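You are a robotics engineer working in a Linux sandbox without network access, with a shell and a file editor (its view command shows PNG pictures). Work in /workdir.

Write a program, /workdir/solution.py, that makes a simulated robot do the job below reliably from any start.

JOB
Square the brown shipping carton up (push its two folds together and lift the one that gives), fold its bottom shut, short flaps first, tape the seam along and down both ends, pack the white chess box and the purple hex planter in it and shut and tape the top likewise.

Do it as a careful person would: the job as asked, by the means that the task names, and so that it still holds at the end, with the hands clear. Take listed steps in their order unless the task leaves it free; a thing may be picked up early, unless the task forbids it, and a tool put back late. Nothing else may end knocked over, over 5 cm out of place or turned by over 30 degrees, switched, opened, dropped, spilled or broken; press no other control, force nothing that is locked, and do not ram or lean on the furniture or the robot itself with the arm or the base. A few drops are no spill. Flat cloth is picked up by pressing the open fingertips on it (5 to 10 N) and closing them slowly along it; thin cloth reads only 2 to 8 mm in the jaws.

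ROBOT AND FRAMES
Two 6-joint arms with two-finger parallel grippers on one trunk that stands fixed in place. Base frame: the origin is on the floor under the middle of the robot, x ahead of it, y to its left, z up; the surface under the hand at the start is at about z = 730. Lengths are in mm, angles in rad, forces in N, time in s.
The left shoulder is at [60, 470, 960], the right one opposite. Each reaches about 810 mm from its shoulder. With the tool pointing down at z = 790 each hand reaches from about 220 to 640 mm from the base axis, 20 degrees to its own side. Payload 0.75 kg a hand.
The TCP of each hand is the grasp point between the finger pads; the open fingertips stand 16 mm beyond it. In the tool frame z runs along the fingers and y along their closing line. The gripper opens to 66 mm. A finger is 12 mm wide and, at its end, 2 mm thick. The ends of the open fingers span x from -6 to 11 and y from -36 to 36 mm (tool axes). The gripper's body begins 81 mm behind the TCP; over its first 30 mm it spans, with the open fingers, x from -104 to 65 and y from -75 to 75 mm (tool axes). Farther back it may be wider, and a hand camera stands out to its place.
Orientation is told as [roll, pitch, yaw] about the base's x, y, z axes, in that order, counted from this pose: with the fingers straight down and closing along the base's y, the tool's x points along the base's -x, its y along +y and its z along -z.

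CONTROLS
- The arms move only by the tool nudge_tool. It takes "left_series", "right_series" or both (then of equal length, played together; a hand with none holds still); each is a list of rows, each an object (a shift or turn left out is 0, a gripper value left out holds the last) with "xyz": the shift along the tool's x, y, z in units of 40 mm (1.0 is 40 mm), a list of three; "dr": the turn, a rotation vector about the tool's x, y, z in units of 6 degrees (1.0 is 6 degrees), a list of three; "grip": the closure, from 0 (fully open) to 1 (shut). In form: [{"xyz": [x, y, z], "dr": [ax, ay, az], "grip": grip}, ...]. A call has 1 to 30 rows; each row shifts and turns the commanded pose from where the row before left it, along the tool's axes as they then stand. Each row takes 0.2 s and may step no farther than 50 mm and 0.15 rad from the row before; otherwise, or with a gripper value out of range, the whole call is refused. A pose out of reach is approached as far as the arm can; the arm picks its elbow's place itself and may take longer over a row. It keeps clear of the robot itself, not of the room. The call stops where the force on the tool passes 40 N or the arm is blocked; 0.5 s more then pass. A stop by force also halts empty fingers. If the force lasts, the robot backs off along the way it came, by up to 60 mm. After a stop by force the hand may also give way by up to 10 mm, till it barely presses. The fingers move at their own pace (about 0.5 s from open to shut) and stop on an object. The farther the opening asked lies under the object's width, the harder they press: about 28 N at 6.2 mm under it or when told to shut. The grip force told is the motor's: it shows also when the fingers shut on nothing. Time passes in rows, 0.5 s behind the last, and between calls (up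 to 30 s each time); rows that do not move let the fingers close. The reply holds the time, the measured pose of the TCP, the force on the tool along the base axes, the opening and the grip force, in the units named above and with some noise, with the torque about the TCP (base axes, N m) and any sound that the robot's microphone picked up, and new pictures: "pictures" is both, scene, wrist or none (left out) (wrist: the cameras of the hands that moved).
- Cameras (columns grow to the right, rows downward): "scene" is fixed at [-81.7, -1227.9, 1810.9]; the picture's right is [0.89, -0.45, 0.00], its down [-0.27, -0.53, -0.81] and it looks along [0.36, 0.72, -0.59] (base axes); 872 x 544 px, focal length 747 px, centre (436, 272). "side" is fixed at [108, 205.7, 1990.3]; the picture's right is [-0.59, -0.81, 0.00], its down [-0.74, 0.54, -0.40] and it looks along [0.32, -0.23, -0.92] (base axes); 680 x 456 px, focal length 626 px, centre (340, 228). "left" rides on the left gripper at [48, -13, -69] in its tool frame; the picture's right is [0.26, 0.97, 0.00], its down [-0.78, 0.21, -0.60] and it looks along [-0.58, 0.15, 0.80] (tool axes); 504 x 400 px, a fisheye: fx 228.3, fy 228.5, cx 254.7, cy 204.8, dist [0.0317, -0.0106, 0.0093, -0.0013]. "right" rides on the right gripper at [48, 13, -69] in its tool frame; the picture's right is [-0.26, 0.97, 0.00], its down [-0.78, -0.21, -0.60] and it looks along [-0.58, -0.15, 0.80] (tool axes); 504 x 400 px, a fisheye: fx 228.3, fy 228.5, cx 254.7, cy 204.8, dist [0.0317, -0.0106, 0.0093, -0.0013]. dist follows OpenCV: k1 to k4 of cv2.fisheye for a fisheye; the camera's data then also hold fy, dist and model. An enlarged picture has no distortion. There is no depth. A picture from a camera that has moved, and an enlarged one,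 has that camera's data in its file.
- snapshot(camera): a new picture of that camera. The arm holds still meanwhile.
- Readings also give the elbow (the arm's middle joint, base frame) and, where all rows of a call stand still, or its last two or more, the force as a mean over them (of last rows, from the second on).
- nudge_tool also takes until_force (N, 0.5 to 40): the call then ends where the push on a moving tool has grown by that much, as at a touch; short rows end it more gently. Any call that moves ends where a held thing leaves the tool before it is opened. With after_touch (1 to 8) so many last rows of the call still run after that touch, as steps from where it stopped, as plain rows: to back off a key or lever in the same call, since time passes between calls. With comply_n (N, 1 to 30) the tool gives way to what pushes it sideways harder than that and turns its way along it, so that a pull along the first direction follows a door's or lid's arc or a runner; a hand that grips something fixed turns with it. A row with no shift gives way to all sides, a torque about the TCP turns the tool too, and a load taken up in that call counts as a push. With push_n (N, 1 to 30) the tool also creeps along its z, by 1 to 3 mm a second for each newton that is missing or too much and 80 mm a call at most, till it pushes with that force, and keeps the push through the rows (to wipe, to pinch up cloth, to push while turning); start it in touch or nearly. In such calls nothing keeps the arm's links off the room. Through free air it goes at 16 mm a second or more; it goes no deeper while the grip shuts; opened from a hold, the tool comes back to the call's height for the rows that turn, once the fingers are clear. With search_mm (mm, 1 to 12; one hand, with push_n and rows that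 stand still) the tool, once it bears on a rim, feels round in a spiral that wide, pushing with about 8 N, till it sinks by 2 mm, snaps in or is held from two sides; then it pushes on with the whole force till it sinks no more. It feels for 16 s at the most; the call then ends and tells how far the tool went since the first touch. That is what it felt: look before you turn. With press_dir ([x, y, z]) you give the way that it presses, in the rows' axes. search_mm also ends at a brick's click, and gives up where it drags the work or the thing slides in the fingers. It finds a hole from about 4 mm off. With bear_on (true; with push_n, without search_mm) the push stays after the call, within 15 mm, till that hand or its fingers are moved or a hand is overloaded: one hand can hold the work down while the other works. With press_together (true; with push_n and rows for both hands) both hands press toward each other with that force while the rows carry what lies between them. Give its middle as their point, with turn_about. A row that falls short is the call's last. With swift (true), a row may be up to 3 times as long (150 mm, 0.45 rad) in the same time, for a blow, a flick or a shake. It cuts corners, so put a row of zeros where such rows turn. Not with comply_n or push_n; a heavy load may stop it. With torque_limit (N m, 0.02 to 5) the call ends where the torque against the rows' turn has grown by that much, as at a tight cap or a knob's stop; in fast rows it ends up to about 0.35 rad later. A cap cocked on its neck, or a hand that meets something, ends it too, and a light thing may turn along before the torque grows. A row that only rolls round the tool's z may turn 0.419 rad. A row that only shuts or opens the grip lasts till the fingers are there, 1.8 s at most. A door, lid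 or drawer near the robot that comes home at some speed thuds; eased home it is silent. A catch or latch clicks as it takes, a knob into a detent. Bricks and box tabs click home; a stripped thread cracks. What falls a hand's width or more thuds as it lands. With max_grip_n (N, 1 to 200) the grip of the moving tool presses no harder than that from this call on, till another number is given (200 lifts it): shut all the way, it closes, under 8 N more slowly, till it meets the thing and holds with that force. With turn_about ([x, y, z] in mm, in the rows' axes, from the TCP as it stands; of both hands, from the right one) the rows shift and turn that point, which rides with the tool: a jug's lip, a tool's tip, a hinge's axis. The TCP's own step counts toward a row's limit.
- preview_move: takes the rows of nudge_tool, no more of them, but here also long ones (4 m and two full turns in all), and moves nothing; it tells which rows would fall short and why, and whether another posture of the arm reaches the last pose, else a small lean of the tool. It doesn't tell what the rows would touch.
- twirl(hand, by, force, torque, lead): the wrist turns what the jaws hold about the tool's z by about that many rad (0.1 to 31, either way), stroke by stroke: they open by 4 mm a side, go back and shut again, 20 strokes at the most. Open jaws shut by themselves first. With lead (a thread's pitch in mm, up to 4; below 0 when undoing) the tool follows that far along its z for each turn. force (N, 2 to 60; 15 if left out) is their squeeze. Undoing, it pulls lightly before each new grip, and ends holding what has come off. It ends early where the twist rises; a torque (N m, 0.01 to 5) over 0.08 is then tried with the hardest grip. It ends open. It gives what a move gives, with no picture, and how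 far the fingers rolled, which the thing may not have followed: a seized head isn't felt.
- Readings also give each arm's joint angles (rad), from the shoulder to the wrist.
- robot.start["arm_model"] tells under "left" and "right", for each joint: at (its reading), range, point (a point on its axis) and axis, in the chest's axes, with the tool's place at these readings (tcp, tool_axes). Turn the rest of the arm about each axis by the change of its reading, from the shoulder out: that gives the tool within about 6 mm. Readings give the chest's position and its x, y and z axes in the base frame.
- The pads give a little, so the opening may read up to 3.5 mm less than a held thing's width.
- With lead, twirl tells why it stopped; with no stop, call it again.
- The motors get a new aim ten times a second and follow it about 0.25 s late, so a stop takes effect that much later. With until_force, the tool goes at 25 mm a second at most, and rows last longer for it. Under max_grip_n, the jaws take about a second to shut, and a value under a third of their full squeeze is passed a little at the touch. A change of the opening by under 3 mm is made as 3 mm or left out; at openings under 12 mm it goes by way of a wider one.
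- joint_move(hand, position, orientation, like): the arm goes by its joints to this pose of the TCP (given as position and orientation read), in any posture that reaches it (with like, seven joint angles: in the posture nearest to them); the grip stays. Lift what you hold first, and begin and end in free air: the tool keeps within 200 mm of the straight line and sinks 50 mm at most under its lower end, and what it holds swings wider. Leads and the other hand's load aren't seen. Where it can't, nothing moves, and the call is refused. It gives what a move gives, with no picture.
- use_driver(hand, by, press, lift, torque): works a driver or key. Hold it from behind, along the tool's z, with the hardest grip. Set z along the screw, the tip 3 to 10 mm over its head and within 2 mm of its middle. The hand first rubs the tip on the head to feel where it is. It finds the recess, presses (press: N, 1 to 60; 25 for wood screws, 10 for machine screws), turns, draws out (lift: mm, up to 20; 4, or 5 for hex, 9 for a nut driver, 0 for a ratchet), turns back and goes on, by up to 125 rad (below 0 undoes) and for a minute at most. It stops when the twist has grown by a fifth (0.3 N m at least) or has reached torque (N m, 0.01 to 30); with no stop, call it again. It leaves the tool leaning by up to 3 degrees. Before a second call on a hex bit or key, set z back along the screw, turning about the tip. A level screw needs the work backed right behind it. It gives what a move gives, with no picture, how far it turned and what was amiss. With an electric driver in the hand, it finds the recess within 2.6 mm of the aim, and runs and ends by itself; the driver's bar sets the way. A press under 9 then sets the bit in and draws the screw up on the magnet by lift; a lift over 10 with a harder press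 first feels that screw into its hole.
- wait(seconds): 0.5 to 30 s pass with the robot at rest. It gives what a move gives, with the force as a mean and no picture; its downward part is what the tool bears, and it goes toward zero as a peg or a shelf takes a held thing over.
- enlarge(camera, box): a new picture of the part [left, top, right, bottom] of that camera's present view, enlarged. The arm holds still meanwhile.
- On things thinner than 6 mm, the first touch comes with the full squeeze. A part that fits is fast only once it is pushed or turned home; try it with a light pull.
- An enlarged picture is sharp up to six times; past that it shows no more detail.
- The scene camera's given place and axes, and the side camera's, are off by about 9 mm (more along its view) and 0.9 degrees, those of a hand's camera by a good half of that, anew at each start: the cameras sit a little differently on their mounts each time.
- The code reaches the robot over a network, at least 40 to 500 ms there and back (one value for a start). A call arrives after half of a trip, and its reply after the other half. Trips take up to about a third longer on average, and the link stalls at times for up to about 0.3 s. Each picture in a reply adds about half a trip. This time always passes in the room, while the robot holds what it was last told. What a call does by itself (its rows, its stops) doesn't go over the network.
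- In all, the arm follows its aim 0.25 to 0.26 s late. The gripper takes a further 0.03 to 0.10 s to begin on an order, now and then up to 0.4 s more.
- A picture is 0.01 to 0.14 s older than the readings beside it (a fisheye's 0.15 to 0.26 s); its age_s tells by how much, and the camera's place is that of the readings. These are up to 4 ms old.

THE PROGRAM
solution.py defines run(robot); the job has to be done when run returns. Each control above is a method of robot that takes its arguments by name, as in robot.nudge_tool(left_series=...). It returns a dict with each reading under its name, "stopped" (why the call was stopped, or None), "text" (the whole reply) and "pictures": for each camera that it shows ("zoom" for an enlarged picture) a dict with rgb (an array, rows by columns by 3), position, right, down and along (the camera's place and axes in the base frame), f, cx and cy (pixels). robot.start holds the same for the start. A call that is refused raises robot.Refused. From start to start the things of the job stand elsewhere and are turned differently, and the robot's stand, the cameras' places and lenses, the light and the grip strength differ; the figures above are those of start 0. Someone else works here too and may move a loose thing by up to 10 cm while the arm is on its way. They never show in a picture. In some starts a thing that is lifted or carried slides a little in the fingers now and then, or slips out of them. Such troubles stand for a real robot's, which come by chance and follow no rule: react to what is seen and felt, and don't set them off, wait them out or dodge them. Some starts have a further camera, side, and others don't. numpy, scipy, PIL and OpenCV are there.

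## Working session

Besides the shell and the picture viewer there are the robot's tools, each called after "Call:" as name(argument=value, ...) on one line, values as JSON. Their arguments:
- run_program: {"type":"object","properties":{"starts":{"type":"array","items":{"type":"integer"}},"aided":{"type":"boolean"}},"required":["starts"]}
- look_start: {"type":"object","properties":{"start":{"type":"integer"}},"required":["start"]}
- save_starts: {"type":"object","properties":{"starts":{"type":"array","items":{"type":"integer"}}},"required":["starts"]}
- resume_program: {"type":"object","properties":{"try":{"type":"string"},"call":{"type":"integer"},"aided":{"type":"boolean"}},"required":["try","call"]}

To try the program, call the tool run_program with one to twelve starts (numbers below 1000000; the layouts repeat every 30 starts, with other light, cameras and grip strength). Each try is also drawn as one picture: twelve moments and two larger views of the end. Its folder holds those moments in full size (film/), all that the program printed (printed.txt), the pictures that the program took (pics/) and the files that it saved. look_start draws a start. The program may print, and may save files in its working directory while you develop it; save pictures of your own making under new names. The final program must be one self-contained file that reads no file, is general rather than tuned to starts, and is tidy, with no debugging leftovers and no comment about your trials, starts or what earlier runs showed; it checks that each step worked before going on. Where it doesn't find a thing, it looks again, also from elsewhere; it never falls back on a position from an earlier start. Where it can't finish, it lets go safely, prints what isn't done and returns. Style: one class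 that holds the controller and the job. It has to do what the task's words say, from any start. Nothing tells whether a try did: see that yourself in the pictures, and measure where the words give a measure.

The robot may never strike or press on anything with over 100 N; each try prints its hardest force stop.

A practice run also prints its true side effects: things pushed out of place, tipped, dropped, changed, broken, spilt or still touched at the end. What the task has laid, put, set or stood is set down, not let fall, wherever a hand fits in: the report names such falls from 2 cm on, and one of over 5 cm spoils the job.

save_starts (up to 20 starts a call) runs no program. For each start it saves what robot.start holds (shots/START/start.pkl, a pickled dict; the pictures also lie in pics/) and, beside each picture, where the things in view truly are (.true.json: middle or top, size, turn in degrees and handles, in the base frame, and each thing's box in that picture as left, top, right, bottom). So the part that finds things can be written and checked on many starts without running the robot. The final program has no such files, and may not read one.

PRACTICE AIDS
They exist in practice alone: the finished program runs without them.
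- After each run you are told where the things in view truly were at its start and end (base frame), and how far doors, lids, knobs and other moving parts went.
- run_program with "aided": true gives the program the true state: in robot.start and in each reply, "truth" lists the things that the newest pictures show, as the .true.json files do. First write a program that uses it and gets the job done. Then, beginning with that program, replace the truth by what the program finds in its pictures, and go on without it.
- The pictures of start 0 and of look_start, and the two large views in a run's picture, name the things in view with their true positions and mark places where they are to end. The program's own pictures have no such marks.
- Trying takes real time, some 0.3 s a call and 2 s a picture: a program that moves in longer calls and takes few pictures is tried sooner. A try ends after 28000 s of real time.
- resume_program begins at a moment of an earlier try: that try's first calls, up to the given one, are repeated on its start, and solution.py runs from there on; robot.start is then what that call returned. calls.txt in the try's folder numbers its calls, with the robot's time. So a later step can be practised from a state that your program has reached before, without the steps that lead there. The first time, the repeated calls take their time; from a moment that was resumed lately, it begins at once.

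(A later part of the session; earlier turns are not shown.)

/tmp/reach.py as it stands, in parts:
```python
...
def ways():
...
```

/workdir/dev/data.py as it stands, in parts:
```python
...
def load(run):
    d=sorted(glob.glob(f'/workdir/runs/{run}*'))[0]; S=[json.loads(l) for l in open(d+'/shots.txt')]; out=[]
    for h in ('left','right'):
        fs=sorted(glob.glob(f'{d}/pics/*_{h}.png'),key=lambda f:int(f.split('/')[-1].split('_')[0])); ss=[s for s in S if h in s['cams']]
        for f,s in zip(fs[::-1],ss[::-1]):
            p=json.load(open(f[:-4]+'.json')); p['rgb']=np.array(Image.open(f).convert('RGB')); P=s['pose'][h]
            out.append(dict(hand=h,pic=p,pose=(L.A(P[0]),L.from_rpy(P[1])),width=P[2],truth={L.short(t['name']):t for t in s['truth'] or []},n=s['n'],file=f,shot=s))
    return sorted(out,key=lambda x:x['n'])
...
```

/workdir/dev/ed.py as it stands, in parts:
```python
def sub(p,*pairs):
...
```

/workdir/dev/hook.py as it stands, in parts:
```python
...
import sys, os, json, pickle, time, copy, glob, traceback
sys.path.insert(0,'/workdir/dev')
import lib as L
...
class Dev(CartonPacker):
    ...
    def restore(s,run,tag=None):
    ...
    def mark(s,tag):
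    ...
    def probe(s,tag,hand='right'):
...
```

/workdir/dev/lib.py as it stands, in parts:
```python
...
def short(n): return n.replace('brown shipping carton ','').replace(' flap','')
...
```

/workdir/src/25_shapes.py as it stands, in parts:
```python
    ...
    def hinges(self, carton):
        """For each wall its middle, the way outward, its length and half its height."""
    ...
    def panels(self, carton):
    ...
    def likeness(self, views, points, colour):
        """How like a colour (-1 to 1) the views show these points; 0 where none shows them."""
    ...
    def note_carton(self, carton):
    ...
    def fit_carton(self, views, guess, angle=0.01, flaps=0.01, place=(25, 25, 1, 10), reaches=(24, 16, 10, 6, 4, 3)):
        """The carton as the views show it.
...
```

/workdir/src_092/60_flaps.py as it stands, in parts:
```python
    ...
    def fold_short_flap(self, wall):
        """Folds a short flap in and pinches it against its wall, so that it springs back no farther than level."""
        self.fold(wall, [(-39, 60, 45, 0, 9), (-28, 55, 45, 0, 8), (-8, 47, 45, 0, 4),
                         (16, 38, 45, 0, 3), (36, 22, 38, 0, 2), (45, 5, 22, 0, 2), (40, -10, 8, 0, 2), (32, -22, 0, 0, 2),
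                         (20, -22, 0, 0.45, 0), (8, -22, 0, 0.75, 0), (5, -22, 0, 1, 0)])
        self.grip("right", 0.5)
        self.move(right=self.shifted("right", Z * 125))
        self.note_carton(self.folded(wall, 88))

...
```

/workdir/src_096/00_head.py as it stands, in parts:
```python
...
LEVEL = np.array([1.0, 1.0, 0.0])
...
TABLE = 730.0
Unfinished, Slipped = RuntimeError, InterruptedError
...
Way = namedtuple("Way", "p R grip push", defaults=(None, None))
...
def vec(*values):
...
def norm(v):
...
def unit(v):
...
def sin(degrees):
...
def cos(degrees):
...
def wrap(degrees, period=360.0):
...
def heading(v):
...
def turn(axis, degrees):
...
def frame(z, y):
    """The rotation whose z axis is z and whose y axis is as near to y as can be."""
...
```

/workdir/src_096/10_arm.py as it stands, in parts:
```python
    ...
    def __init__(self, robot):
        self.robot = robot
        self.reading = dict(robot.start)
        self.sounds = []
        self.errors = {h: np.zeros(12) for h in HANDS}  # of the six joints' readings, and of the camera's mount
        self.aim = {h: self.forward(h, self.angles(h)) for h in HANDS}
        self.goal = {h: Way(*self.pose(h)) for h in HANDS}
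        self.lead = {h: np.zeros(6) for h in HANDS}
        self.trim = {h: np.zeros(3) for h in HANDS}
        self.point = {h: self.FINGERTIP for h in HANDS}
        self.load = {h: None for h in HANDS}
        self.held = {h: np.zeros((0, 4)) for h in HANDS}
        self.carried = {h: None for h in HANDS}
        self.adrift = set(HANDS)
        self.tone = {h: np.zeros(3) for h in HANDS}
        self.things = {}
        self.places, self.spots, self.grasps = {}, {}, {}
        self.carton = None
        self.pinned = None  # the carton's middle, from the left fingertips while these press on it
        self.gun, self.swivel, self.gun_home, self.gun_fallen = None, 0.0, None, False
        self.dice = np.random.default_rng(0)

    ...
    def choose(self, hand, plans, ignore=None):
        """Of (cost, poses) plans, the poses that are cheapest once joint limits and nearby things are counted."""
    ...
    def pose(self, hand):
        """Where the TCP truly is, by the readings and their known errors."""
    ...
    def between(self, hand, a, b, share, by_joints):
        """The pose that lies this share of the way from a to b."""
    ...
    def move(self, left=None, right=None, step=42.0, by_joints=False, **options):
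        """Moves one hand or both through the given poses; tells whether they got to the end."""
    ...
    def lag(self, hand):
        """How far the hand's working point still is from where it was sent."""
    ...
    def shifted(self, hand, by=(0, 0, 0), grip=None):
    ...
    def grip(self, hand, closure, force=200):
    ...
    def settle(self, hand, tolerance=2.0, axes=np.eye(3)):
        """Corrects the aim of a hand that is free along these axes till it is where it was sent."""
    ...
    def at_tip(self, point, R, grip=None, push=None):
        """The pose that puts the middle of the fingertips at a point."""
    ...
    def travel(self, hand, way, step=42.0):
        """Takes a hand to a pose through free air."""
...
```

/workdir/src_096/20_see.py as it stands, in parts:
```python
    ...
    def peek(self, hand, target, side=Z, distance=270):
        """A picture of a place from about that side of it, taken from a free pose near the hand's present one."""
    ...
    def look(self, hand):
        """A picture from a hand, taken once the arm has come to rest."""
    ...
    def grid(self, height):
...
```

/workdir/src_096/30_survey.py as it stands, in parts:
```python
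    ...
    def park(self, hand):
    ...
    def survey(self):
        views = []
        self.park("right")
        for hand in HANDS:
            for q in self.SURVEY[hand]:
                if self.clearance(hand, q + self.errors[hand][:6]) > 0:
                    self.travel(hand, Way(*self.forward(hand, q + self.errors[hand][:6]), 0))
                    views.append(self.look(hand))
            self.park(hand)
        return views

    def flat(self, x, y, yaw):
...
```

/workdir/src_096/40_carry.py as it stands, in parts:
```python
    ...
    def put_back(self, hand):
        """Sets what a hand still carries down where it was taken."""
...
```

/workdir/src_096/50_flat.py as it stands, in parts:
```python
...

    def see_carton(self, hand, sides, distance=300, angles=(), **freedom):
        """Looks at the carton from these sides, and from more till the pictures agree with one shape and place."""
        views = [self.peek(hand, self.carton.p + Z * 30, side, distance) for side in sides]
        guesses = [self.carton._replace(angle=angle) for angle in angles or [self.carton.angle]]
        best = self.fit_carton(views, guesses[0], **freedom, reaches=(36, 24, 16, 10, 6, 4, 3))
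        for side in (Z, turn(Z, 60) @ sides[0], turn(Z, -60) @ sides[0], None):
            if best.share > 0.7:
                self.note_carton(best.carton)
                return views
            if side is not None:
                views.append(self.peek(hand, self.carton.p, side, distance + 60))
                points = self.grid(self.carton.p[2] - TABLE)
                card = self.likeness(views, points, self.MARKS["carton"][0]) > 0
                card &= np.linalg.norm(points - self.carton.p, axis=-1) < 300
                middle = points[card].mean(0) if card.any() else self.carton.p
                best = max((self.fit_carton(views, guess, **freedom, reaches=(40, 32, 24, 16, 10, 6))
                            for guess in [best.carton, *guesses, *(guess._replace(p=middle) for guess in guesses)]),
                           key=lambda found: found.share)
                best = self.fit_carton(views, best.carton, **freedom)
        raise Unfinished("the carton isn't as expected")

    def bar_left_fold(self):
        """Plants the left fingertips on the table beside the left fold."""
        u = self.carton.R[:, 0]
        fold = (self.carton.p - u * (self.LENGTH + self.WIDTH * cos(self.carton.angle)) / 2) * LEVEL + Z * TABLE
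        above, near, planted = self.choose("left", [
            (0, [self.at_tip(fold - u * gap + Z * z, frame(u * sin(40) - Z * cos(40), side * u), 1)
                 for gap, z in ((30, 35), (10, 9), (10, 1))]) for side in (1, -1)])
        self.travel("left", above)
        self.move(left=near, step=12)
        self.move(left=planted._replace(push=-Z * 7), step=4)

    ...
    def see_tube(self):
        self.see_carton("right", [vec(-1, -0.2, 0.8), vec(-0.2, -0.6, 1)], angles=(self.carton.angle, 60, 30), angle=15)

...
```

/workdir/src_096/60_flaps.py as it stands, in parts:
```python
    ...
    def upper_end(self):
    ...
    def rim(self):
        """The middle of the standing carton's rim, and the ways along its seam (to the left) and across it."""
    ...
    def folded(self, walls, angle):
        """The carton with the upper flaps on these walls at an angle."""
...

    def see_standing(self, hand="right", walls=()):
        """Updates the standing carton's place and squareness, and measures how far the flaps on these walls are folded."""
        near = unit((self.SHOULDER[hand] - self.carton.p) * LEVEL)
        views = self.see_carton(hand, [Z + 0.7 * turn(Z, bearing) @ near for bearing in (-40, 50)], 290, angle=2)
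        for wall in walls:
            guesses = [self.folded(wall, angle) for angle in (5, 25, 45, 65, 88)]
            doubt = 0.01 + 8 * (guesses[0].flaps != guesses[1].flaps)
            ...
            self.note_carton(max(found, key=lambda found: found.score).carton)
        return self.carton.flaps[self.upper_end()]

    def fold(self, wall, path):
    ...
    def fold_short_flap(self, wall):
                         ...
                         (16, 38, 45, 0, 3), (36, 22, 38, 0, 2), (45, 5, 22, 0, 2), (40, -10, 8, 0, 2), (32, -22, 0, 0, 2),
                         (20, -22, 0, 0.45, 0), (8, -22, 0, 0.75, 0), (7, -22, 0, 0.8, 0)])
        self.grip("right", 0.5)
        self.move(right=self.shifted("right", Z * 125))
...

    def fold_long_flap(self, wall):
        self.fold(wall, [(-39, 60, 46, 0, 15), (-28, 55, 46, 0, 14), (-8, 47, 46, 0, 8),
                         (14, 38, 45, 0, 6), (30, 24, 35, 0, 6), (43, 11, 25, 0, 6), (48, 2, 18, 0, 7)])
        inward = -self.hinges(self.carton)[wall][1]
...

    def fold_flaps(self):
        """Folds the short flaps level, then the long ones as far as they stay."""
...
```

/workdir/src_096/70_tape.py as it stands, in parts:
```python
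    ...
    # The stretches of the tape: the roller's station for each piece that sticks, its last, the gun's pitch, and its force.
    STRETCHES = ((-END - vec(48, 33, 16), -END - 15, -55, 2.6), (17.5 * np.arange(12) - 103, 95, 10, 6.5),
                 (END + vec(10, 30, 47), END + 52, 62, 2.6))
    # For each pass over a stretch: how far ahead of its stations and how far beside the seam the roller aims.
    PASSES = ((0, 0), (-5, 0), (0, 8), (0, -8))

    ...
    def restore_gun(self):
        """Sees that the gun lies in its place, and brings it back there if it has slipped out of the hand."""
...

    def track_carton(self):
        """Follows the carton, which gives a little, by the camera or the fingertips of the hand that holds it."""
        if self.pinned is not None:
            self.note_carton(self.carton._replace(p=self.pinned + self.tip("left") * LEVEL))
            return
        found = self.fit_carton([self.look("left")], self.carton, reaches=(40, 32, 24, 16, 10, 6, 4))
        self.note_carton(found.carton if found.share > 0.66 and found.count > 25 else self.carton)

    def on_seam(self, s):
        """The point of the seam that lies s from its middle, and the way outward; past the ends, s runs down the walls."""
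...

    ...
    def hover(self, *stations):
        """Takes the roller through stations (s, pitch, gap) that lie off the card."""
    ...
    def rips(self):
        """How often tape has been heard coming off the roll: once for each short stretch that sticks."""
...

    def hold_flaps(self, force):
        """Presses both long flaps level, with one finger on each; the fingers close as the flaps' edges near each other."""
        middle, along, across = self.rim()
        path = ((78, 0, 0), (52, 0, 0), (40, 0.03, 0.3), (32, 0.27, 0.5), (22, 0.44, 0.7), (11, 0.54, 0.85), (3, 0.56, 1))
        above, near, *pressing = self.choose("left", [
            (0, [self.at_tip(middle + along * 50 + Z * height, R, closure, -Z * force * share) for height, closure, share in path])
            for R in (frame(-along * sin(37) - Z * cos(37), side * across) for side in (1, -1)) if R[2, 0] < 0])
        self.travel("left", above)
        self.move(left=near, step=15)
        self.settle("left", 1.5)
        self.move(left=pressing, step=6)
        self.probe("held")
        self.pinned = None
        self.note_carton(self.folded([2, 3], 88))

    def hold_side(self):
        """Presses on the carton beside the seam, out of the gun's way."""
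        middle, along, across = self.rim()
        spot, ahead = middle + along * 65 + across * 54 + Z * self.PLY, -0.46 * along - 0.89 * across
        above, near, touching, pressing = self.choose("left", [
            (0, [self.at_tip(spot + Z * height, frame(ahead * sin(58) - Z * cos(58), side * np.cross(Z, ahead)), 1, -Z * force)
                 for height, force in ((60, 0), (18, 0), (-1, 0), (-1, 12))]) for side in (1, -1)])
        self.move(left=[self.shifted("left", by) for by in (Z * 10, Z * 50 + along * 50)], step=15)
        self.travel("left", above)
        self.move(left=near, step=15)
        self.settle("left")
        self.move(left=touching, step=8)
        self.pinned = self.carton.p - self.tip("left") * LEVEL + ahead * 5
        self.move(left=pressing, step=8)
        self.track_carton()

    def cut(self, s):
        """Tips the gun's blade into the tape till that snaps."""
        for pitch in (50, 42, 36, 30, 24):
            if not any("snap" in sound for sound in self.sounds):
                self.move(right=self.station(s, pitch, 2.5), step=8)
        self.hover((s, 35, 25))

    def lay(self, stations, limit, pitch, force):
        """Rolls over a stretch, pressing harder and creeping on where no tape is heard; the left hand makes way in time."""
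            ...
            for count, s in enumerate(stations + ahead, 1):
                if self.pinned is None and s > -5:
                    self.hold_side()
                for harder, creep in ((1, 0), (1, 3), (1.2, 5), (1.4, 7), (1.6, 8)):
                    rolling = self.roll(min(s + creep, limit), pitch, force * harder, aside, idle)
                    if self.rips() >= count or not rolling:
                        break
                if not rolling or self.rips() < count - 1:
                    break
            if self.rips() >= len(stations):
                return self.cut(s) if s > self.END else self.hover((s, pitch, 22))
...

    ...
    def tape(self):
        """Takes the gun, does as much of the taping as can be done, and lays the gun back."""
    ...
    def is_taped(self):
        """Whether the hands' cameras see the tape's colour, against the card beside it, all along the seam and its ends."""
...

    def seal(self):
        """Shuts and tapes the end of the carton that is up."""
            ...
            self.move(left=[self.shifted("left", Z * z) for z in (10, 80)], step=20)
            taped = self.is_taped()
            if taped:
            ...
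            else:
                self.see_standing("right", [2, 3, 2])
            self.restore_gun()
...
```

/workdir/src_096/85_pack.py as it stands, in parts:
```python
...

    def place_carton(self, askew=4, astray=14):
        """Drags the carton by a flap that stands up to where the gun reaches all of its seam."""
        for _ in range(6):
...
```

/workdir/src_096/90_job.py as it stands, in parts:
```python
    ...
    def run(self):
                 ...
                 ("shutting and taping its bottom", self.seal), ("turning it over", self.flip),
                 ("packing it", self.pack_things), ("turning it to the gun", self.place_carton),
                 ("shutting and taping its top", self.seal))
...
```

```bash
cd /workdir; python - <<'E'
import sys; sys.path.insert(0,'dev')
from ed import *
# --- tracking and side hold
sub('src/10_arm.py','''        self.pinned = None  # the carton's middle, from the left fingertips while these press on it
''','''        self.beside = False  # whether the left hand presses on the carton beside the seam, and not astride it
''')
between('src/70_tape.py','    def track_carton(self):','    def on_seam(self, s):','''    def track_carton(self):
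        """Follows the carton, which sways sideways on its flaps, by the camera of the hand that holds it."""
        found = self.fit_carton([self.look("left")], self.carton, place=(2.5, 15, 1.5, 0.8), reaches=(40, 32, 24, 16, 10, 6, 4))
        self.note_carton(found.carton if found.share > 0.55 and found.count > 25 else self.carton)

''')
between('src/70_tape.py','    def hold_flaps(self, force):','    def cut(self, s):','''    def hold_flaps(self, force):
        """Presses both long flaps level, with one finger on each; the fingers close as the flaps' edges near each other."""
        middle, along, across = self.rim()
        edges = -sum(hinge[1] * self.FLAP * sin(angle)
                     for hinge, angle in zip(self.hinges(self.carton)[2:], self.carton.flaps[self.upper_end(), 2:])) / 2
        path = ((78, 0, 0), (62, 0, 0), (40, 0.03, 0.3), (32, 0.27, 0.5), (22, 0.44, 0.7), (11, 0.54, 0.85), (3, 0.56, 1))
        above, near, *pressing = self.choose("left", [
            (0, [self.at_tip(middle + along * 50 + edges * (1 - share) + Z * height, R, closure, -Z * force * share)
                 for height, closure, share in path])
            for R in (frame(-along * sin(37) - Z * cos(37), side * across) for side in (1, -1)) if R[2, 0] < 0])
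        self.travel("left", above)
        self.move(left=near, step=15)
        self.settle("left", 1.5)
        self.move(left=pressing, step=6)
        self.probe("held")
        self.beside = False
        self.note_carton(self.folded([2, 3], 88))
        self.see_standing("right")

    def hold_side(self, force):
        """Presses on the carton beside the seam, out of the gun's way, and a little inward lest it sway out."""
        if not self.beside:
            middle, along, across = self.rim()
            spot, ahead = middle + along * 65 + across * 55 + Z * self.PLY, -0.46 * along - 0.89 * across
            above, near, touching = self.choose("left", [
                (0, [self.at_tip(spot + Z * height, frame(ahead * sin(58) - Z * cos(58), side * np.cross(Z, ahead)), 1, 0 * Z)
                     for height in (60, 18, -1)]) for side in (1, -1)])
            self.move(left=[self.shifted("left", by) for by in (Z * 10, Z * 50 + along * 50)], step=15)
            self.travel("left", above)
            self.move(left=near, step=15)
            self.settle("left")
            self.move(left=touching, step=8)
            self.beside = True
        way = self.goal["left"]
        more = force - (0 if way.push is None else norm(way.push))
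        self.move(left=Way(way.p - self.rim()[2] * 0.8 * more, way.R, 1, -Z * force), step=8)
        self.track_carton()

''')
sub('src/70_tape.py','''                if self.pinned is None and s > -5:
                    self.hold_side()
''','''                if s > -5 and not self.beside:
                    self.hold_side(8)
''','''                    if self.rips() >= count or not rolling:
                        break
''','''                    if self.rips() >= count or not rolling:
                        break
                    if creep == 3:
                        self.track_carton()
''','''        if self.pinned is not None:
            self.hover((90, 10, 22), (108, 40, 22), (109, 50, 22))
''','''        if self.beside:
            self.hold_side(11)
            self.hover((90, 10, 22), (108, 40, 22), (109, 50, 22))
''','(17.5 * np.arange(12) - 103, 95, 10, 6.5)','((17.5 * np.arange(12) - 102).clip(-98), 95, 10, 6.5)',
'PASSES = ((0, 0), (-5, 0), (0, 8), (0, -8))','PASSES = ((0, 0), (-3, 0), (2, 7), (0, -7))')
between('src/70_tape.py','    def seal(self):',None,'''    def shut_and_tape(self, force):
        self.fold_flaps()
        self.place_carton(5.5, 30)
        self.fold_flaps()
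        self.mark("folded")
        self.park("right")
        self.see_standing("left")
        try:
            self.hold_flaps(force)
            self.tape()
        finally:
            self.move(left=[self.shifted("left", Z * z) for z in (10, 80)], step=20)

    def seal(self):
        """Shuts and tapes the end of the carton that is up."""
        for force in (19, 22, 22, 22, 24, 24, 24):
            try:
                self.shut_and_tape(force)
            except (Unfinished, Slipped):
                log("AGAIN", traceback.format_exc()[-100:])
                self.put_back("right")
            taped = self.gun_home and self.is_taped()
            if taped:
                self.note_carton(self.folded([0, 1, 2, 3], 90))
            else:
                self.see_standing("right", [2, 3, 2, 0, 1])
            if self.gun_home:
                self.restore_gun()
            if taped:
                return
            self.see_standing()
        raise Unfinished("the tape doesn't hold the flaps shut")
''')
# --- flaps
sub('src/60_flaps.py','(8, -22, 0, 0.75, 0), (7, -22, 0, 0.8, 0)])','(8, -22, 0, 0.75, 0), (5, -22, 0, 1, 0)])',
'(14, 38, 45, 0, 6), (30, 24, 35, 0, 6), (43, 11, 25, 0, 6), (48, 2, 18, 0, 7)])','(14, 38, 45, 0, 6), (30, 24, 33, 0, 6), (42, 11, 19, 0, 7), (46, 1, 7, 0, 8)])')
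between('src/60_flaps.py','    def fold_flaps(self):',None,'''    def pinches(self, wall):
        """The (cost, pose) in which the shut right hand may hold a flap that stands up, with the fingertips near its crease."""
        end = self.upper_end()
        flap, angle = self.panels(self.carton)[3 * wall + 1 + end], self.carton.flaps[end, wall]
        along, reach, face = flap.R.T
        return [(abs(tilt) + abs(shift) * 60,
                 Way(flap.p + reach * (0.8 * angle - 12) + along * shift * flap.body.half[0],
                     turn(face, tilt) @ frame(-reach, side * face)))
                for side, tilt, shift in product((1, -1), range(-30, 31, 15), (0, -0.55, 0.55))]

    def handle_flap(self, wall, plans):
        """Pinches a flap, leads it through the poses of the best plan, and lets it go."""
        reach = self.panels(self.carton)[3 * wall + 1 + self.upper_end()].R[:, 1]
        closure = 0.3 + self.carton.flaps[self.upper_end(), wall].clip(0) / 150
        above, pinch, *ways, clear = self.choose("right", [
            (cost, [Way(ways[0].p + reach * 90, ways[0].R, closure), *ways,
                    Way(ways[-1].p + ways[-1].R @ ways[0].R.T @ reach * 90, ways[-1].R)]) for cost, ways in plans])
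        self.travel("right", above)
        self.settle("right")
        self.move(right=pinch, step=15)
        self.grip("right", 1)
        self.probe("pinched")
        self.move(right=ways, step=10)
        self.probe("led")
        self.grip("right", closure)
        self.move(right=clear)
        return pinch, ways[-1]

    def bend_out(self, wall):
        """Bends a long flap that leans inward so far out that it springs back upright."""
        middle, out, _, half = self.hinges(self.carton)[wall]
        crease, lean = middle + Z * half, self.carton.flaps[self.upper_end(), wall]
        steps = [(0, 0), (0, 1), *((share * (2 * max(lean, 3) + 20), 1) for share in (0.33, 0.67, 1, 1, 0.6)), (lean + 3, 0)]
        self.handle_flap(wall, [
            (cost, [Way(crease + M @ (way.p - crease), M @ way.R, None, -(Z * 9 + out * 1.5) * firm)
                    for M, firm in ((turn(np.cross(Z, out), by), firm) for by, firm in steps)])
            for cost, way in self.pinches(wall)])
        self.note_carton(self.folded(wall, 0))

    def make_way(self, most):
        """Sees that neither long flap leans in by more than this, where it would stop the short ones."""
        for _ in range(3):
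            doubt = 5 * (self.folded([2, 3], np.inf).flaps > 180)
            self.note_carton(self.fit_carton(self.see_carton("right", self.standing_sides("right"), 290, angle=2),
                                             self.carton, flaps=0.01 + doubt, reaches=(10, 6, 4, 3)).carton)
            leaning = [wall for wall in (2, 3) if self.carton.flaps[self.upper_end(), wall] > most]
            if not leaning:
                return
            for wall in leaning:
                self.bend_out(wall)
            most = 4

    def fold_flaps(self):
        """Folds the short flaps level, then the long ones as far as they stay."""
        _, along, across = self.rim()
        outward = [hinge[1] for hinge in self.hinges(self.carton)]
        order = sorted((0, 1), key=lambda wall: -outward[wall] @ along) + sorted((2, 3), key=lambda wall: outward[wall] @ across)
        for wall in order:
            fold, enough = (self.fold_short_flap, (78, 78, 78, 72, 72, 72)) if wall < 2 else (self.fold_long_flap, (36, 36, 33, 30, 30, 30))
            for attempt, least in enumerate(enough):
                angle = self.carton.flaps[self.upper_end(), wall]
                if angle > least:
                    break
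                self.place_carton(8, 36)
                if wall < 2 and angle < 20 and (attempt or wall == order[0]):
                    self.make_way(-1 if attempt else 4)
                fold(wall)
                self.see_standing("right", [wall])
            else:
                raise Unfinished("a flap doesn't stay folded")
''')
between('src/60_flaps.py','    def see_standing(self','        for wall in walls:','''    def see_standing(self, hand="right", walls=()):
        """Updates the standing carton's place and squareness, and measures how far the flaps on these walls are folded."""
        near = unit((self.SHOULDER[hand] - self.carton.p) * LEVEL)
        views = self.see_carton(hand, [Z + 0.7 * turn(Z, bearing) @ near for bearing in (-40, 50)], 290, angle=2)
''')
sub('src/60_flaps.py','''        return self.carton.flaps[self.upper_end()]
''','''        return views
''','''            self.note_carton(self.fit_carton(self.see_carton("right", self.standing_sides("right"), 290, angle=2),
                                             self.carton, flaps=0.01 + doubt, reaches=(10, 6, 4, 3)).carton)
''','''            views = self.see_standing()
            self.note_carton(self.fit_carton(views, self.carton, flaps=0.01 + doubt, reaches=(10, 6, 4, 3)).carton)
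''')
E
grep -n "see_standing" src/*.py | grep -v "self.see_standing(.*)$"
```

```text
src/60_flaps.py:18:    def see_standing(self, hand="right", walls=()):
```

```bash
cd /workdir; grep -h "\] held w" runs/09[2-6]*/log.txt runs/088*/log.txt | sed 's/.*|l p([^)]*) lag(\([^)]*\)) w\([0-9]*\).*/\1 w\2/' | awk -F'[, ]' '{print $3, $4}' | sort -n | uniq -c | tr '\n' ';'
python - <<'E'
import sys; sys.path.insert(0,'dev')
from ed import *
between('src/60_flaps.py','    def pinches(self, wall):',None,'''    def pinches(self, wall):
        """The ways to pinch a flap that stands up: their cost, the right hand's pose above the flap, and that on it."""
        end = self.upper_end()
        flap, angle = self.panels(self.carton)[3 * wall + 1 + end], max(self.carton.flaps[end, wall], 0)
        along, reach, face = flap.R.T
        for side, tilt, shift in product((1, -1), range(-30, 31, 15), (0, -0.55, 0.55)):
            p = flap.p + reach * (0.8 * angle - 12) + along * shift * flap.body.half[0]
            R = turn(face, tilt) @ frame(-reach, side * face)
            yield (abs(tilt) + 70 * abs(shift) + 2 * angle - flap.body.half[0] / 2.5,
                   Way(p + reach * 90, R, 0.3 + angle / 150), Way(p, R))

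    def lead_flap(self, plans):
        """Pinches a flap, leads it through the best of the (cost, poses) plans and lets it go; gives the first and last pose."""
        above, pinch, *ways = self.choose("right", plans)
        self.travel("right", above)
        self.settle("right")
        self.move(right=pinch, step=15)
        self.grip("right", 1)
        self.probe("pinched")
        self.move(right=ways, step=10)
        self.probe("led")
        self.grip("right", above.grip)
        self.move(right=self.shifted("right", ways[-1].R @ pinch.R.T @ (above.p - pinch.p)))
        return pinch, ways[-1]

    def bend_out(self, wall):
        """Bends a long flap that leans inward so far out that it springs back upright; pressing down keeps the carton from tipping."""
        middle, out, _, half = self.hinges(self.carton)[wall]
        crease, lean = middle + Z * half, max(self.carton.flaps[self.upper_end(), wall], 3)
        far = 2 * lean + 20
        steps = [(turn(np.cross(Z, out), by), -(Z * 9 + out * 1.5) * firm)
                 for by, firm in ((0, 1), (far / 2, 1), (far, 1), (far - 1, 1), (far / 2 + 3, 1), (lean + 3, 0))]
        self.lead_flap([(cost, [above, pinch, *(Way(crease + M @ (pinch.p - crease), M @ pinch.R, None, push) for M, push in steps)])
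                        for cost, above, pinch in self.pinches(wall)])
        self.note_carton(self.folded(wall, 0))

    def make_way(self, most=4):
        """Sees that neither long flap leans in by more than this, where it would stop the short ones."""
        doubt = 0.01 + 5 * np.isinf(self.folded([2, 3], np.inf).flaps)
        for most in (most, 4.5, 4.5):
            self.note_carton(self.fit_carton(self.see_standing(), self.carton, flaps=doubt, reaches=(10, 6, 4, 3)).carton)
            leaning = [wall for wall in (2, 3) if self.carton.flaps[self.upper_end(), wall] > most]
            if not leaning:
                return
            for wall in leaning:
                self.bend_out(wall)

    def place_carton(self, askew=4, astray=14):
        """Drags the carton by a flap that stands up to where the gun reaches all of its seam."""
        for _ in range(7):
            start, flaps = self.carton.p, self.carton.flaps[self.upper_end()]
            by, off = wrap(self.WORK_HEADING - heading(self.carton.R[:, 0]), 180), (self.WORK_PLACE - start) * LEVEL
            if flaps.min() > 55 or abs(by) < askew and norm(off) < astray:
                return
            askew, astray, plans = 4, 14, []
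            pinches = [pinch for wall in np.flatnonzero(flaps <= 55) for pinch in self.pinches(wall)]
            for (cost, above, pinch), part, turned in product(pinches, (1, 0.5), {by, wrap(by + 180) if abs(by) > 60 else by}):
                *drag, last = [Way(start + off * share + turn(Z, turned * share) @ (pinch.p - start) + Z * 3,
                                   turn(Z, turned * share) @ pinch.R) for share in np.linspace(0, part, 7)]
                plans.append((cost + abs(turned) / 10 + 300 * (1 - part), [above, pinch, *drag, last, Way(last.p - Z * 3, last.R)]))
            pinch, last = self.lead_flap(plans)
            M = last.R @ pinch.R.T
            self.note_carton(self.carton._replace(p=last.p + M @ (start - pinch.p), R=M @ self.carton.R))
            self.see_standing("right", [wall for wall in (2, 3) if flaps[wall] > 12])
        raise Unfinished("the carton can't be brought to its place")

    def fold_flaps(self):
        """Folds the short flaps level, then the long ones as far as they stay."""
        _, along, across = self.rim()
        outward, tries = [hinge[1] for hinge in self.hinges(self.carton)], np.zeros(4)
        order = sorted((0, 1), key=lambda wall: -outward[wall] @ along) + sorted((2, 3), key=lambda wall: outward[wall] @ across)
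        while tries.max() < 6:
            enough = vec(78, 78, 36, 36) - 3 * (tries - 1).clip(0, 2)
            wall = next((wall for wall in order if self.carton.flaps[self.upper_end(), wall] < enough[wall]), None)
            if wall is None:
                return
            tries[wall] += 1
            self.place_carton(8, 36)
            (self.fold_short_flap if wall < 2 else self.fold_long_flap)(wall)
            self.see_standing("right", [wall])
            flaps = self.carton.flaps[self.upper_end()]
            if wall < 2 and flaps[wall] < 20:  # it has struck a long flap
                self.make_way(-1)
            elif wall > 1 and flaps[2:].max() < 20:  # it has struck the short flaps
                self.note_carton(self.folded([0, 1], 70))
        raise Unfinished("a flap doesn't stay folded")
''')
between('src/85_pack.py','''
    def place_carton(self''',None,'''
    def present_top(self):
        """Brings the packed carton back to the gun, with its flaps ready to be folded."""
        self.place_carton()
        self.make_way()
''')
sub('src/90_job.py','self.place_carton),','self.present_top),')
sub('src/70_tape.py','''        self.note_carton(self.folded([2, 3], 88))
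        self.see_standing("right")
''','''        self.note_carton(self.folded([2, 3], 88))
        self.see_standing("right")
        if self.lag("left")[2] < -10 or self.carton.flaps[self.upper_end(), 2:].min() < 80:
            raise Unfinished("the long flaps don't go down")
''','taped = self.gun_home and self.is_taped()','taped = self.is_taped()','[2, 3, 2, 0, 1]','[2, 3, 2]')
between('src/50_flat.py','    def see_carton(self','    def bar_left_fold','''    def see_carton(self, hand, sides, distance, shapes, angle):
        """Looks at the carton from these sides, and from more till the pictures agree with its shape or with one of these."""
        views = [self.peek(hand, self.carton.p + Z * 30, side, distance) for side in sides]
        best = self.fit_carton(views, self.carton, angle, reaches=(36, 24, 16, 10, 6, 4, 3))
        for side, turns in ((Z, [0]), (turn(Z, 60) @ sides[0], [0, -30, 30]), (turn(Z, -60) @ sides[0], range(-75, 76, 30))):
            if best.share > 0.7:
                break
            points = self.grid(self.carton.p[2] - TABLE)
            card = self.likeness(views, points, self.MARKS["carton"][0]) > 0
            card &= np.linalg.norm(points - self.carton.p, axis=-1) < 330
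            middle = points[card].mean(0) if card.any() else self.carton.p
            views.append(self.peek(hand, (middle + self.carton.p) / 2, side, distance + 60))
            guesses = [shape._replace(p=p, R=turn(Z, by) @ shape.R) for shape, by in product([self.carton, *shapes], turns)
                       for p in (middle, self.carton.p)[:1 if by else 2]]
            best = max((self.fit_carton(views, guess, angle, reaches=(40, 32, 24, 16, 10, 6)) for guess in [best.carton, *guesses]),
                       key=lambda found: found.share)
            best = self.fit_carton(views, best.carton, angle)
        if best.share <= 0.7:
            raise Unfinished("the carton isn't as expected")
        self.note_carton(best.carton)
        return views

''')
sub('src/50_flat.py','''self.see_carton("right", [vec(-1, -0.2, 0.8), vec(-0.2, -0.6, 1)], angles=(self.carton.angle, 60, 30), angle=15)''',
'''self.see_carton("right", [vec(-1, -0.2, 0.8), vec(-0.2, -0.6, 1)], 300,
                        [self.carton._replace(angle=angle) for angle in (60, 30)], 15)''')
sub('src/60_flaps.py','''        views = self.see_carton(hand, [Z + 0.7 * turn(Z, bearing) @ near for bearing in (-40, 50)], 290, angle=2)
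''','''        shapes = [self.folded([2, 3], angles) for angles in product((3, 42), repeat=2)] + [self.folded(range(4), 0)]
        views = self.see_carton(hand, [Z + 0.7 * turn(Z, bearing) @ near for bearing in (-40, 50)], 290, shapes, 2)
''')
E
sed -n 1,35p src/60_flaps.py; tools/offline; cat dev/sim.py | head -60
```

```text
      1 -12 w39;      2 -4 w28;      1 -3 w28;      2 -3 w29;      2 -3 w31;      3 -2 w29;     12 -2 w30;      5 -2 w31;      1 -1 w28;      1 -1 w29;     21 -1 w30;      5 -1 w31;      7 0 w30;      1 1 w28;      1 1 w29;      4 1 w30;      1 1 w31;
    # ------------------------------------------------------------------ the flaps

    def upper_end(self):
        return int(self.carton.R[2, 1] > 0)

    def rim(self):
        """The middle of the standing carton's rim, and the ways along its seam (to the left) and across it."""
        along = self.carton.R[:, 0] * np.sign(self.carton.R[:, 0] @ toward(125))
        return self.carton.p + Z * 50.5, along, np.cross(along, Z)

    def folded(self, walls, angle):
        """The carton with the upper flaps on these walls at an angle."""
        flaps = self.carton.flaps.copy()
        flaps[self.upper_end(), walls] = angle
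        return self.carton._replace(flaps=flaps)

    def see_standing(self, hand="right", walls=()):
        """Updates the standing carton's place and squareness, and measures how far the flaps on these walls are folded."""
        near = unit((self.SHOULDER[hand] - self.carton.p) * LEVEL)
        shapes = [self.folded([2, 3], angles) for angles in product((3, 42), repeat=2)] + [self.folded(range(4), 0)]
        views = self.see_carton(hand, [Z + 0.7 * turn(Z, bearing) @ near for bearing in (-40, 50)], 290, shapes, 2)
        for wall in walls:
            guesses = [self.folded(wall, angle) for angle in (5, 25, 45, 65, 88)]
            doubt = 0.01 + 8 * (guesses[0].flaps != guesses[1].flaps)
            found = [self.fit_carton(views, guess, flaps=doubt, reaches=(10, 6, 4, 3)) for guess in guesses]
            log("   flap", wall, [(round(f.carton.flaps[self.upper_end(), wall]), int(f.score)) for f in found])
            self.note_carton(max(found, key=lambda found: found.score).carton)
        return views

    def fold(self, wall, path):
        """Runs a finger's back over a flap's edge and follows it inward.

        The path gives that finger's tip: how far inward of and above the crease, its tilt, the grip's closure,
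        and the force with which it presses down so that the carton doesn't slide.
"""kinematic stand-in with ideal vision, to check plans offline: exec after dev/vis.py"""
class Fake:
    class Refused(Exception): pass
    def __init__(s):
        s.start=dict(R.start); s.t=0; s.P={h:c.forward(h,np.delete(vec(s.start[h+'_joint angles']),2)) for h in HANDS}; s.w={h:66 for h in HANDS}; s.stop={h:0 for h in HANDS}
    def reply(s):
        r={'clock':s.t,'stopped':None,'text':'','pictures':{}}
        for h,(p,R) in s.P.items(): r.update({h+'_width':max(s.w[h],s.stop[h]),h+'_joint angles':np.insert(c.joints(h,p,R),2,0)})
        return r
    def nudge_tool(s,left_series=None,right_series=None,**k):
        for h,L in (('left',left_series),('right',right_series)):
            for row in L or []:
                p,R=s.P[h]; s.P[h]=(p+R@vec(row['xyz'])*40,R@spin(np.radians(vec(row['dr'])*6)))
                if 'grip' in row: s.w[h]=66*(1-row['grip'])
        s.t+=.9+.2*len(left_series or right_series); return s.reply()
    def wait(s,**k): s.t+=1; return s.reply()
    joint_move=wait
class Sim(CartonPacker):
    FRICTION=np.zeros(6); UNBORNE=np.zeros(6)
    def look(s,hand): s.robot.t+=1.5
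    def locate(s,name,views,near=None): return True
    def holds(s,hand,name): return True
    def fit_carton(s,views,guess,*a,**k): return SimpleNamespace(share=1,count=200,carton=s.rested(guess),doubt=np.zeros(13))
    def spot(s,*a): return []
def sim(start):
    s=Sim(Fake()); t=TRUTH[start]; K=truecarton(t); s.note_carton(s.flat(*K.p[:2],heading(K.R[:,0])))
    s.things["back of the table"]=[Part(block(300, 540, h), vec(x, -215, TABLE + h/2), np.eye(3), None) for x,h in ((785,90),(840,280))]
    for nm,full in (('chess box','white chess box'),('planter','purple hex planter')): s.note(nm,vec(*t[full]['centre'][:2],TABLE),turn(Z,t[full]['yaw']+30*(nm=='planter')))
    s.park('left'); s.park('right'); return s
```

```bash
cd /workdir; python - <<'E'
import sys; sys.path.insert(0,'dev')
from ed import *
sub('src/70_tape.py','self.lag("left")[2] < -10','self.lag("left")[2] < -8')
sub('src/60_flaps.py','''            elif wall > 1 and flaps[2:].max() < 20:  # it has struck the short flaps
                self.note_carton(self.folded([0, 1], 70))
''','''            elif wall > 1:  # a long flap presses the short ones level, unless it strikes their edges
                self.note_carton(self.folded([0, 1], 88 if flaps[2:].max() > 20 else 70))
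''')
E
cat > tests/t.py <<'E'
def test(c):
    c.restore('096_start39','step7')
    c.make_way(); c.probe('way'); c.seal(); c.mark('done')
E
tools/build tests/t.py; grep -n "" runs/096_start39/calls.txt | sed -n '579,583p' | cut -c1-150
```

```text
2162 solution.py
579:579 864.7 s nudge_tool
580:580 865.8 s wait
581:581 865.9 s snapshot
582:582 870.9 s nudge_tool
583:583 871.9 s nudge_tool
```

Call:
resume_program(try="096_start39", call=581, aided=true)

```text
start 39: the program ran to its end; ended at 1238 s after 251 calls; force stops 0; side effects: none; picture: runs/097_start39/film.png
truly, at the start (base frame, mm): brown shipping carton middle [504.0, -171.0, 732.0], turned -81.0 degrees; white chess box middle [553.0, 51.0, 749.0], turned 75.0 degrees; brown shipping carton inside top [460.0, -178.0, 803.0], turned -81.0 degrees; purple hex planter middle [483.0, 166.0, 751.0], turned -90.0 degrees; brown shipping carton back bottom flap middle [441.0, -322.0, 741.0], turned to 0.0 degrees (shut 90.0, open 0.0); brown shipping carton back wall middle [526.0, -309.0, 741.0], turned to 178.0 degrees (shut 90.0, open 0.0); brown shipping carton front bottom flap middle [418.0, -184.0, 732.0], turned to 0.0 degrees (shut 90.0, open 0.0); brown shipping carton left bottom flap middle [417.0, -149.0, 738.0], turned to 0.0 degrees (shut 90.0, open 0.0); brown shipping carton left wall middle [498.0, -136.0, 738.0], turned to 2.0 degrees (shut 90.0, open 0.0); brown shipping carton back top flap middle [611.0, -295.0, 741.0], turned to 0.0 degrees (shut 90.0, open 0.0); brown shipping carton front top flap middle [589.0, -157.0, 732.0], turned to 0.0 degrees (shut 90.0, open 0.0); brown shipping carton left top flap middle [579.0, -123.0, 738.0], turned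 to 0.0 degrees (shut 90.0, open 0.0)
truly, at the end (base frame, mm): brown shipping carton middle [393.0, -97.0, 782.0], turned -43.0 degrees; white chess box middle [353.0, -146.0, 752.0], turned -132.0 degrees; brown shipping carton inside top [345.0, -149.0, 738.0], turned -43.0 degrees; purple hex planter middle [374.0, -123.0, 793.0], turned 77.0 degrees; blue tape gun middle [645.0, -556.0, 759.0], turned -17.0 degrees; brown shipping carton right wall middle [424.0, -223.0, 782.0], turned to 88.5 degrees (shut 90.0, open 0.0); carton leaflet middle [867.0, -203.0, 863.0], turned -91.0 degrees
truly, parts that move: brown shipping carton back bottom flap turns from 90 (shut) to 0 (open) degrees: 0 at the start, -3.3 to 90.6 on the way, 90 at the end; brown shipping carton back wall turns from 90 (shut) to 0 (open) degrees: 178 at the start, 45 to 178 on the way, 91.5 at the end; brown shipping carton front bottom flap turns from 90 (shut) to 0 (open) degrees: 0 at the start, 0 to 90.2 on the way, 90 at the end; brown shipping carton left bottom flap turns from 90 (shut) to 0 (open) degrees: 0 at the start, 0 to 142.6 on the way, 89.7 at the end; brown shipping carton left wall turns from 90 (shut) to 0 (open) degrees: 2 at the start, 2 to 135 on the way, 88.5 at the end; brown shipping carton back top flap turns from 90 (shut) to 0 (open) degrees: 0 at the start, -2.8 to 90.5 on the way, 90.4 at the end; brown shipping carton front top flap turns from 90 (shut) to 0 (open) degrees: 0 at the start, -6.1 to 91.2 on the way, 90.8 at the end; brown shipping carton left top flap turns from 90 (shut) to 0 (open) degrees: 0 at the start, -3.3 to 167.5 on the way, 99.3 at the end
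```

```bash
cd /workdir; tools/sum 097; tools/s 097 39 . 14; grep -h "rol(" runs/097_start39/log.txt | sed 's/ err.* c(/ c(/; s/ t[0-9]* / /' | cut -c1-70 | tr '\n' ';' | cut -c1-1800
```

```text
39: f0 f1 f3 f2 fo@72 heldB[90 90 90 90] gu@107 R3/5 R12/13 snap R3/4 tape0.9 do@251 end1237
     
# 097_start39
restored step7 -0.1
  carton 0.79/262 at(342,-150,781) az-41 w89 (90,90,90,90) err(-2,0,-1) 1.5 true w88 B[90 90 90 90] T[-1 -0 -0 7]
  carton 0.87/258 at(342,-150,782) az-41 w89 (90,90,90,90)(0,0,2,4) err(-2,0,0) 1.5 true w88 B[90 90 90 90] T[-1 -0 -0 7]
[591 881.0] pinched w88 B[90 90 90 90] T[-1 -0 -0 6] c(339,-153,783) |l p(325,470,1047) lag(5,0,3) w66 |r p(298,-204,859) lag(0,0,1) w2
[593 884.4] led w88 B[90 90 90 90] T[-1 -0 -0 -3] c(340,-152,783) |l p(325,470,1047) lag(5,0,3) w66 |r p(295,-206,860) lag(0,0,0) w2
  carton 0.83/270 at(341,-151,782) az-40 w89 (90,90,90,90) err(-3,-1,0) 2.2 true w88 B[90 90 90 90] T[-1 -0 -0 -3]
  carton 0.82/287 at(341,-151,782) az-40 w89 (90,90,90,90)(0,0,1,-3) err(-2,-1,-1) 2.0 true w88 B[90 90 90 90] T[-1 -0 -0 -3]
[601 898.0] way w88 B[90 90 90 90] T[-1 -0 -0 -3] c(339,-153,783) |l p(325,470,1047) lag(5,0,3) w66 |r p(349,-267,1010) lag(0,0,1) w66
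[609 912.3] folded 0 w88 B[90 90 90 90] T[168 -0 -0 -3] c(348,-154,782) |l p(325,470,1047) lag(5,0,3) w66 |r p(273,-81,830) lag(-6,-3,-7) w6
  carton 0.99/307 at(349,-150,782) az-40 w89 (90,90,90,90)(88,0,1,-3) err(-2,0,-1) 0.5 true w88 B[90 90 90 90] T[87 -0 -0 -3]
   flap 0 [(8, 177), (28, 195), (48, 238), (66, 234), (86, 278)]
  carton 1.00/317 at(349,-150,781) az-40 w89 (90,90,90,90)(86,0,1,-3) err(-2,0,-1) 0.5 true w88 B[90 90 90 90] T[87 -0 -0 -3] (5 fits)
[621 934.0] folded 1 w88 B[90 90 90 90] T[87 172 -0 -3] c(347,-151,782) |l p(325,470,1047) lag(5,0,3) w66 |r p(432,-216,822) lag(-4,4,0) w6
touch rol(-122,0,-50) c(3,0) T[100 95 91 90] R0;-157 rol(-122,2,-49) c(3,0) T[100 95 91 90] R1;-157 rol(-123,1,-49) c(3,0) T[100 95 91 90] R1;-157 rol(-123,2,-44) c(3,0) T[100 95 91 90] R1;-142 rol(-123,1,-30) c(3,0) T[100 95 91 90] R2;-125 rol(-123,-5,-12) c(3,0) T[100 95 91 90] R3;touch rol(-100,-1,13) c(3,1) T[100 95 91 90] R0;-98 rol(-98,-2,11) c(3,1) T[105 97 91 90] R1;-98 rol(-97,-3,11) c(3,1) T[107 98 91 90] R1;-84 rol(-81,0,11) c(3,1) T[107 98 91 90] R2;-67 rol(-65,-3,11) c(3,1) T[107 99 91 90] R3;-50 rol(-49,1,11) c(3,1) T[107 99 91 90] R4;-32 rol(-30,-4,12) c(3,1) T[107 99 91 90] R5;-14 rol(-12,-4,12) c(3,1) T[107 99 91 90] R6;3 rol(4,2,11) c(1,-1) T[105 98 91 90] R7;20 rol(21,1,11) c(1,-1) T[105 98 91 90] R8;38 rol(42,1,12) c(1,-1) T[105 98 91 90] R9;56 rol(59,1,12) c(1,-1) T[105 98 91 90] R10;73 rol(75,1,12) c(1,-1) T[105 98 91 90] R11;90 rol(92,3,12) c(1,-1) T[105 98 91 90] R12;touch rol(122,-3,-14) c(2,1) T[103 ? 91 90] R0;119 rol(123,-2,-17) c(2,1) T[103 ? 91 90] R1;119 rol(122,-3,-15) c(2,1) T[102 ? 91 90] R1;139 rol(122,-1,-27) c(2,1) T[102 ? 91 90] R2;156 rol(122,-2,-48) c(2,2) T[102 ? 91 90] R3;
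```

```bash
cd /workdir; cat > /tmp/g2.py <<'E'
import glob,re,json,sys
sys.path.insert(0,'/workdir/dev'); import lib as L
for d in sorted(glob.glob('/workdir/runs/0[89]*_start*')):
    try: T=open(d+'/log.txt').read()
    except: continue
    if '==== step8' not in T and '==== done' not in T: continue
    t={}
    for l in open(d+'/shots.txt'):
        for x in json.loads(l)['truth'] or []: t[L.short(x['name'])]=x
    held=re.findall(r'\] held w\d+ B\[[^\]]*\] T\[([^\]]*)\]',T)[-1]
    top=T[T.rfind('] held'):]; mx=max(int(a) for m in re.findall(r'rol\(.*T\[([^\]]*)\]',top) for a in m.split()[:2] if a!='?')
    print(d[14:].replace('_start','/'),'held',held,'max',mx,'end',[t[k+' top']['now'] for k in ('left','right','front','back')])
E
python /tmp/g2.py
```

```text
Traceback (most recent call last):
  File "/tmp/g2.py", line 10, in <module>
    held=re.findall(r'\] held w\d+ B\[[^\]]*\] T\[([^\]]*)\]',T)[-1]
         ~~~~~~~~~~~~~~~~~~~~~~~~~~~~~~~~~~~~~~~~~~~~~~~~~~~~~~~^^^^
IndexError: list index out of range
```

```bash
cd /workdir; sed -i "s/    t={}/    if not re.findall(r'\\\\] held w\\\\d+ B\\\\[[^\\\\]]*\\\\] T',T): continue\n    t={}/" /tmp/g2.py; python /tmp/g2.py
```

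```text
087/19 held 92 91 90 90 max 102 end [93.3, 91.1, 90.4, 90.2]
087/3 held 100 96 91 90 max 112 end [101.2, 96.0, 90.6, 90.2]
087/5 held 91 91 90 90 max 102 end [97.0, 92.9, 90.6, 90.4]
088/0 held 90 90 90 89 max 100 end [93.2, 91.1, 90.4, 90.2]
088/12 held 96 93 90 90 max 102 end [98.8, 93.2, 90.6, 90.2]
088/13 held 96 93 90 90 max 104 end [92.8, 93.0, 90.4, 90.1]
088/22 held 100 95 91 90 max 110 end [101.7, 95.0, 90.7, 90.3]
088/4 held 92 90 90 90 max 101 end [95.6, 91.4, 90.5, 90.3]
088/6 held 94 92 90 90 max 99 end [94.2, 92.0, 90.4, 90.1]
088/8 held 93 97 90 91 max 103 end [92.8, 97.7, 90.3, 90.5]
092/15 held 94 93 90 90 max 103 end [97.3, 93.0, 90.5, 90.2]
092/16 held 94 94 90 90 max 106 end [97.1, 94.4, 90.5, 90.2]
092/17 held 98 96 91 90 max 106 end [100.6, 95.7, 90.7, 90.3]
092/18 held 91 91 90 89 max 97 end [92.9, 90.9, 90.4, 90.2]
092/23 held 94 97 90 89 max 105 end [98.4, 96.7, 90.6, 90.3]
092/25 held 96 96 91 90 max 113 end [96.5, 96.3, 90.6, 90.3]
092/26 held 93 93 90 90 max 104 end [95.4, 93.6, 90.5, 90.3]
092/27 held 94 94 90 90 max 106 end [98.1, 93.6, 90.6, 90.3]
092/28 held 94 92 90 90 max 104 end [98.1, 92.1, 90.6, 90.2]
092/29 held 92 93 90 90 max 104 end [96.3, 93.2, 90.5, 90.2]
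096/24 held 92 91 90 90 max 100 end [93.4, 91.7, 90.5, 90.3]
096/30 held 92 92 90 89 max 102 end [95.5, 94.2, 90.7, 90.5]
096/32 held 93 92 90 90 max 104 end [96.0, 94.3, 90.7, 90.4]
096/33 held 91 91 90 89 max 97 end [90.8, 90.8, 90.4, 90.0]
096/34 held 91 92 90 90 max 98 end [92.8, 92.3, 90.5, 90.3]
096/36 held 94 95 91 89 max 99 end [91.2, 90.0, 90.3, 89.9]
097/39 held 96 93 91 90 max 107 end [99.3, 95.1, 90.8, 90.4]
```

```bash
cd /workdir; python - <<'E'
import sys; sys.path.insert(0,'dev')
from ed import *
sub('src/70_tape.py','for force in (19, 22, 22, 22, 24, 24, 24):','for force in (17, 20, 22, 22, 22, 24, 24):')
E
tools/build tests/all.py
```

```text
2161 solution.py
```

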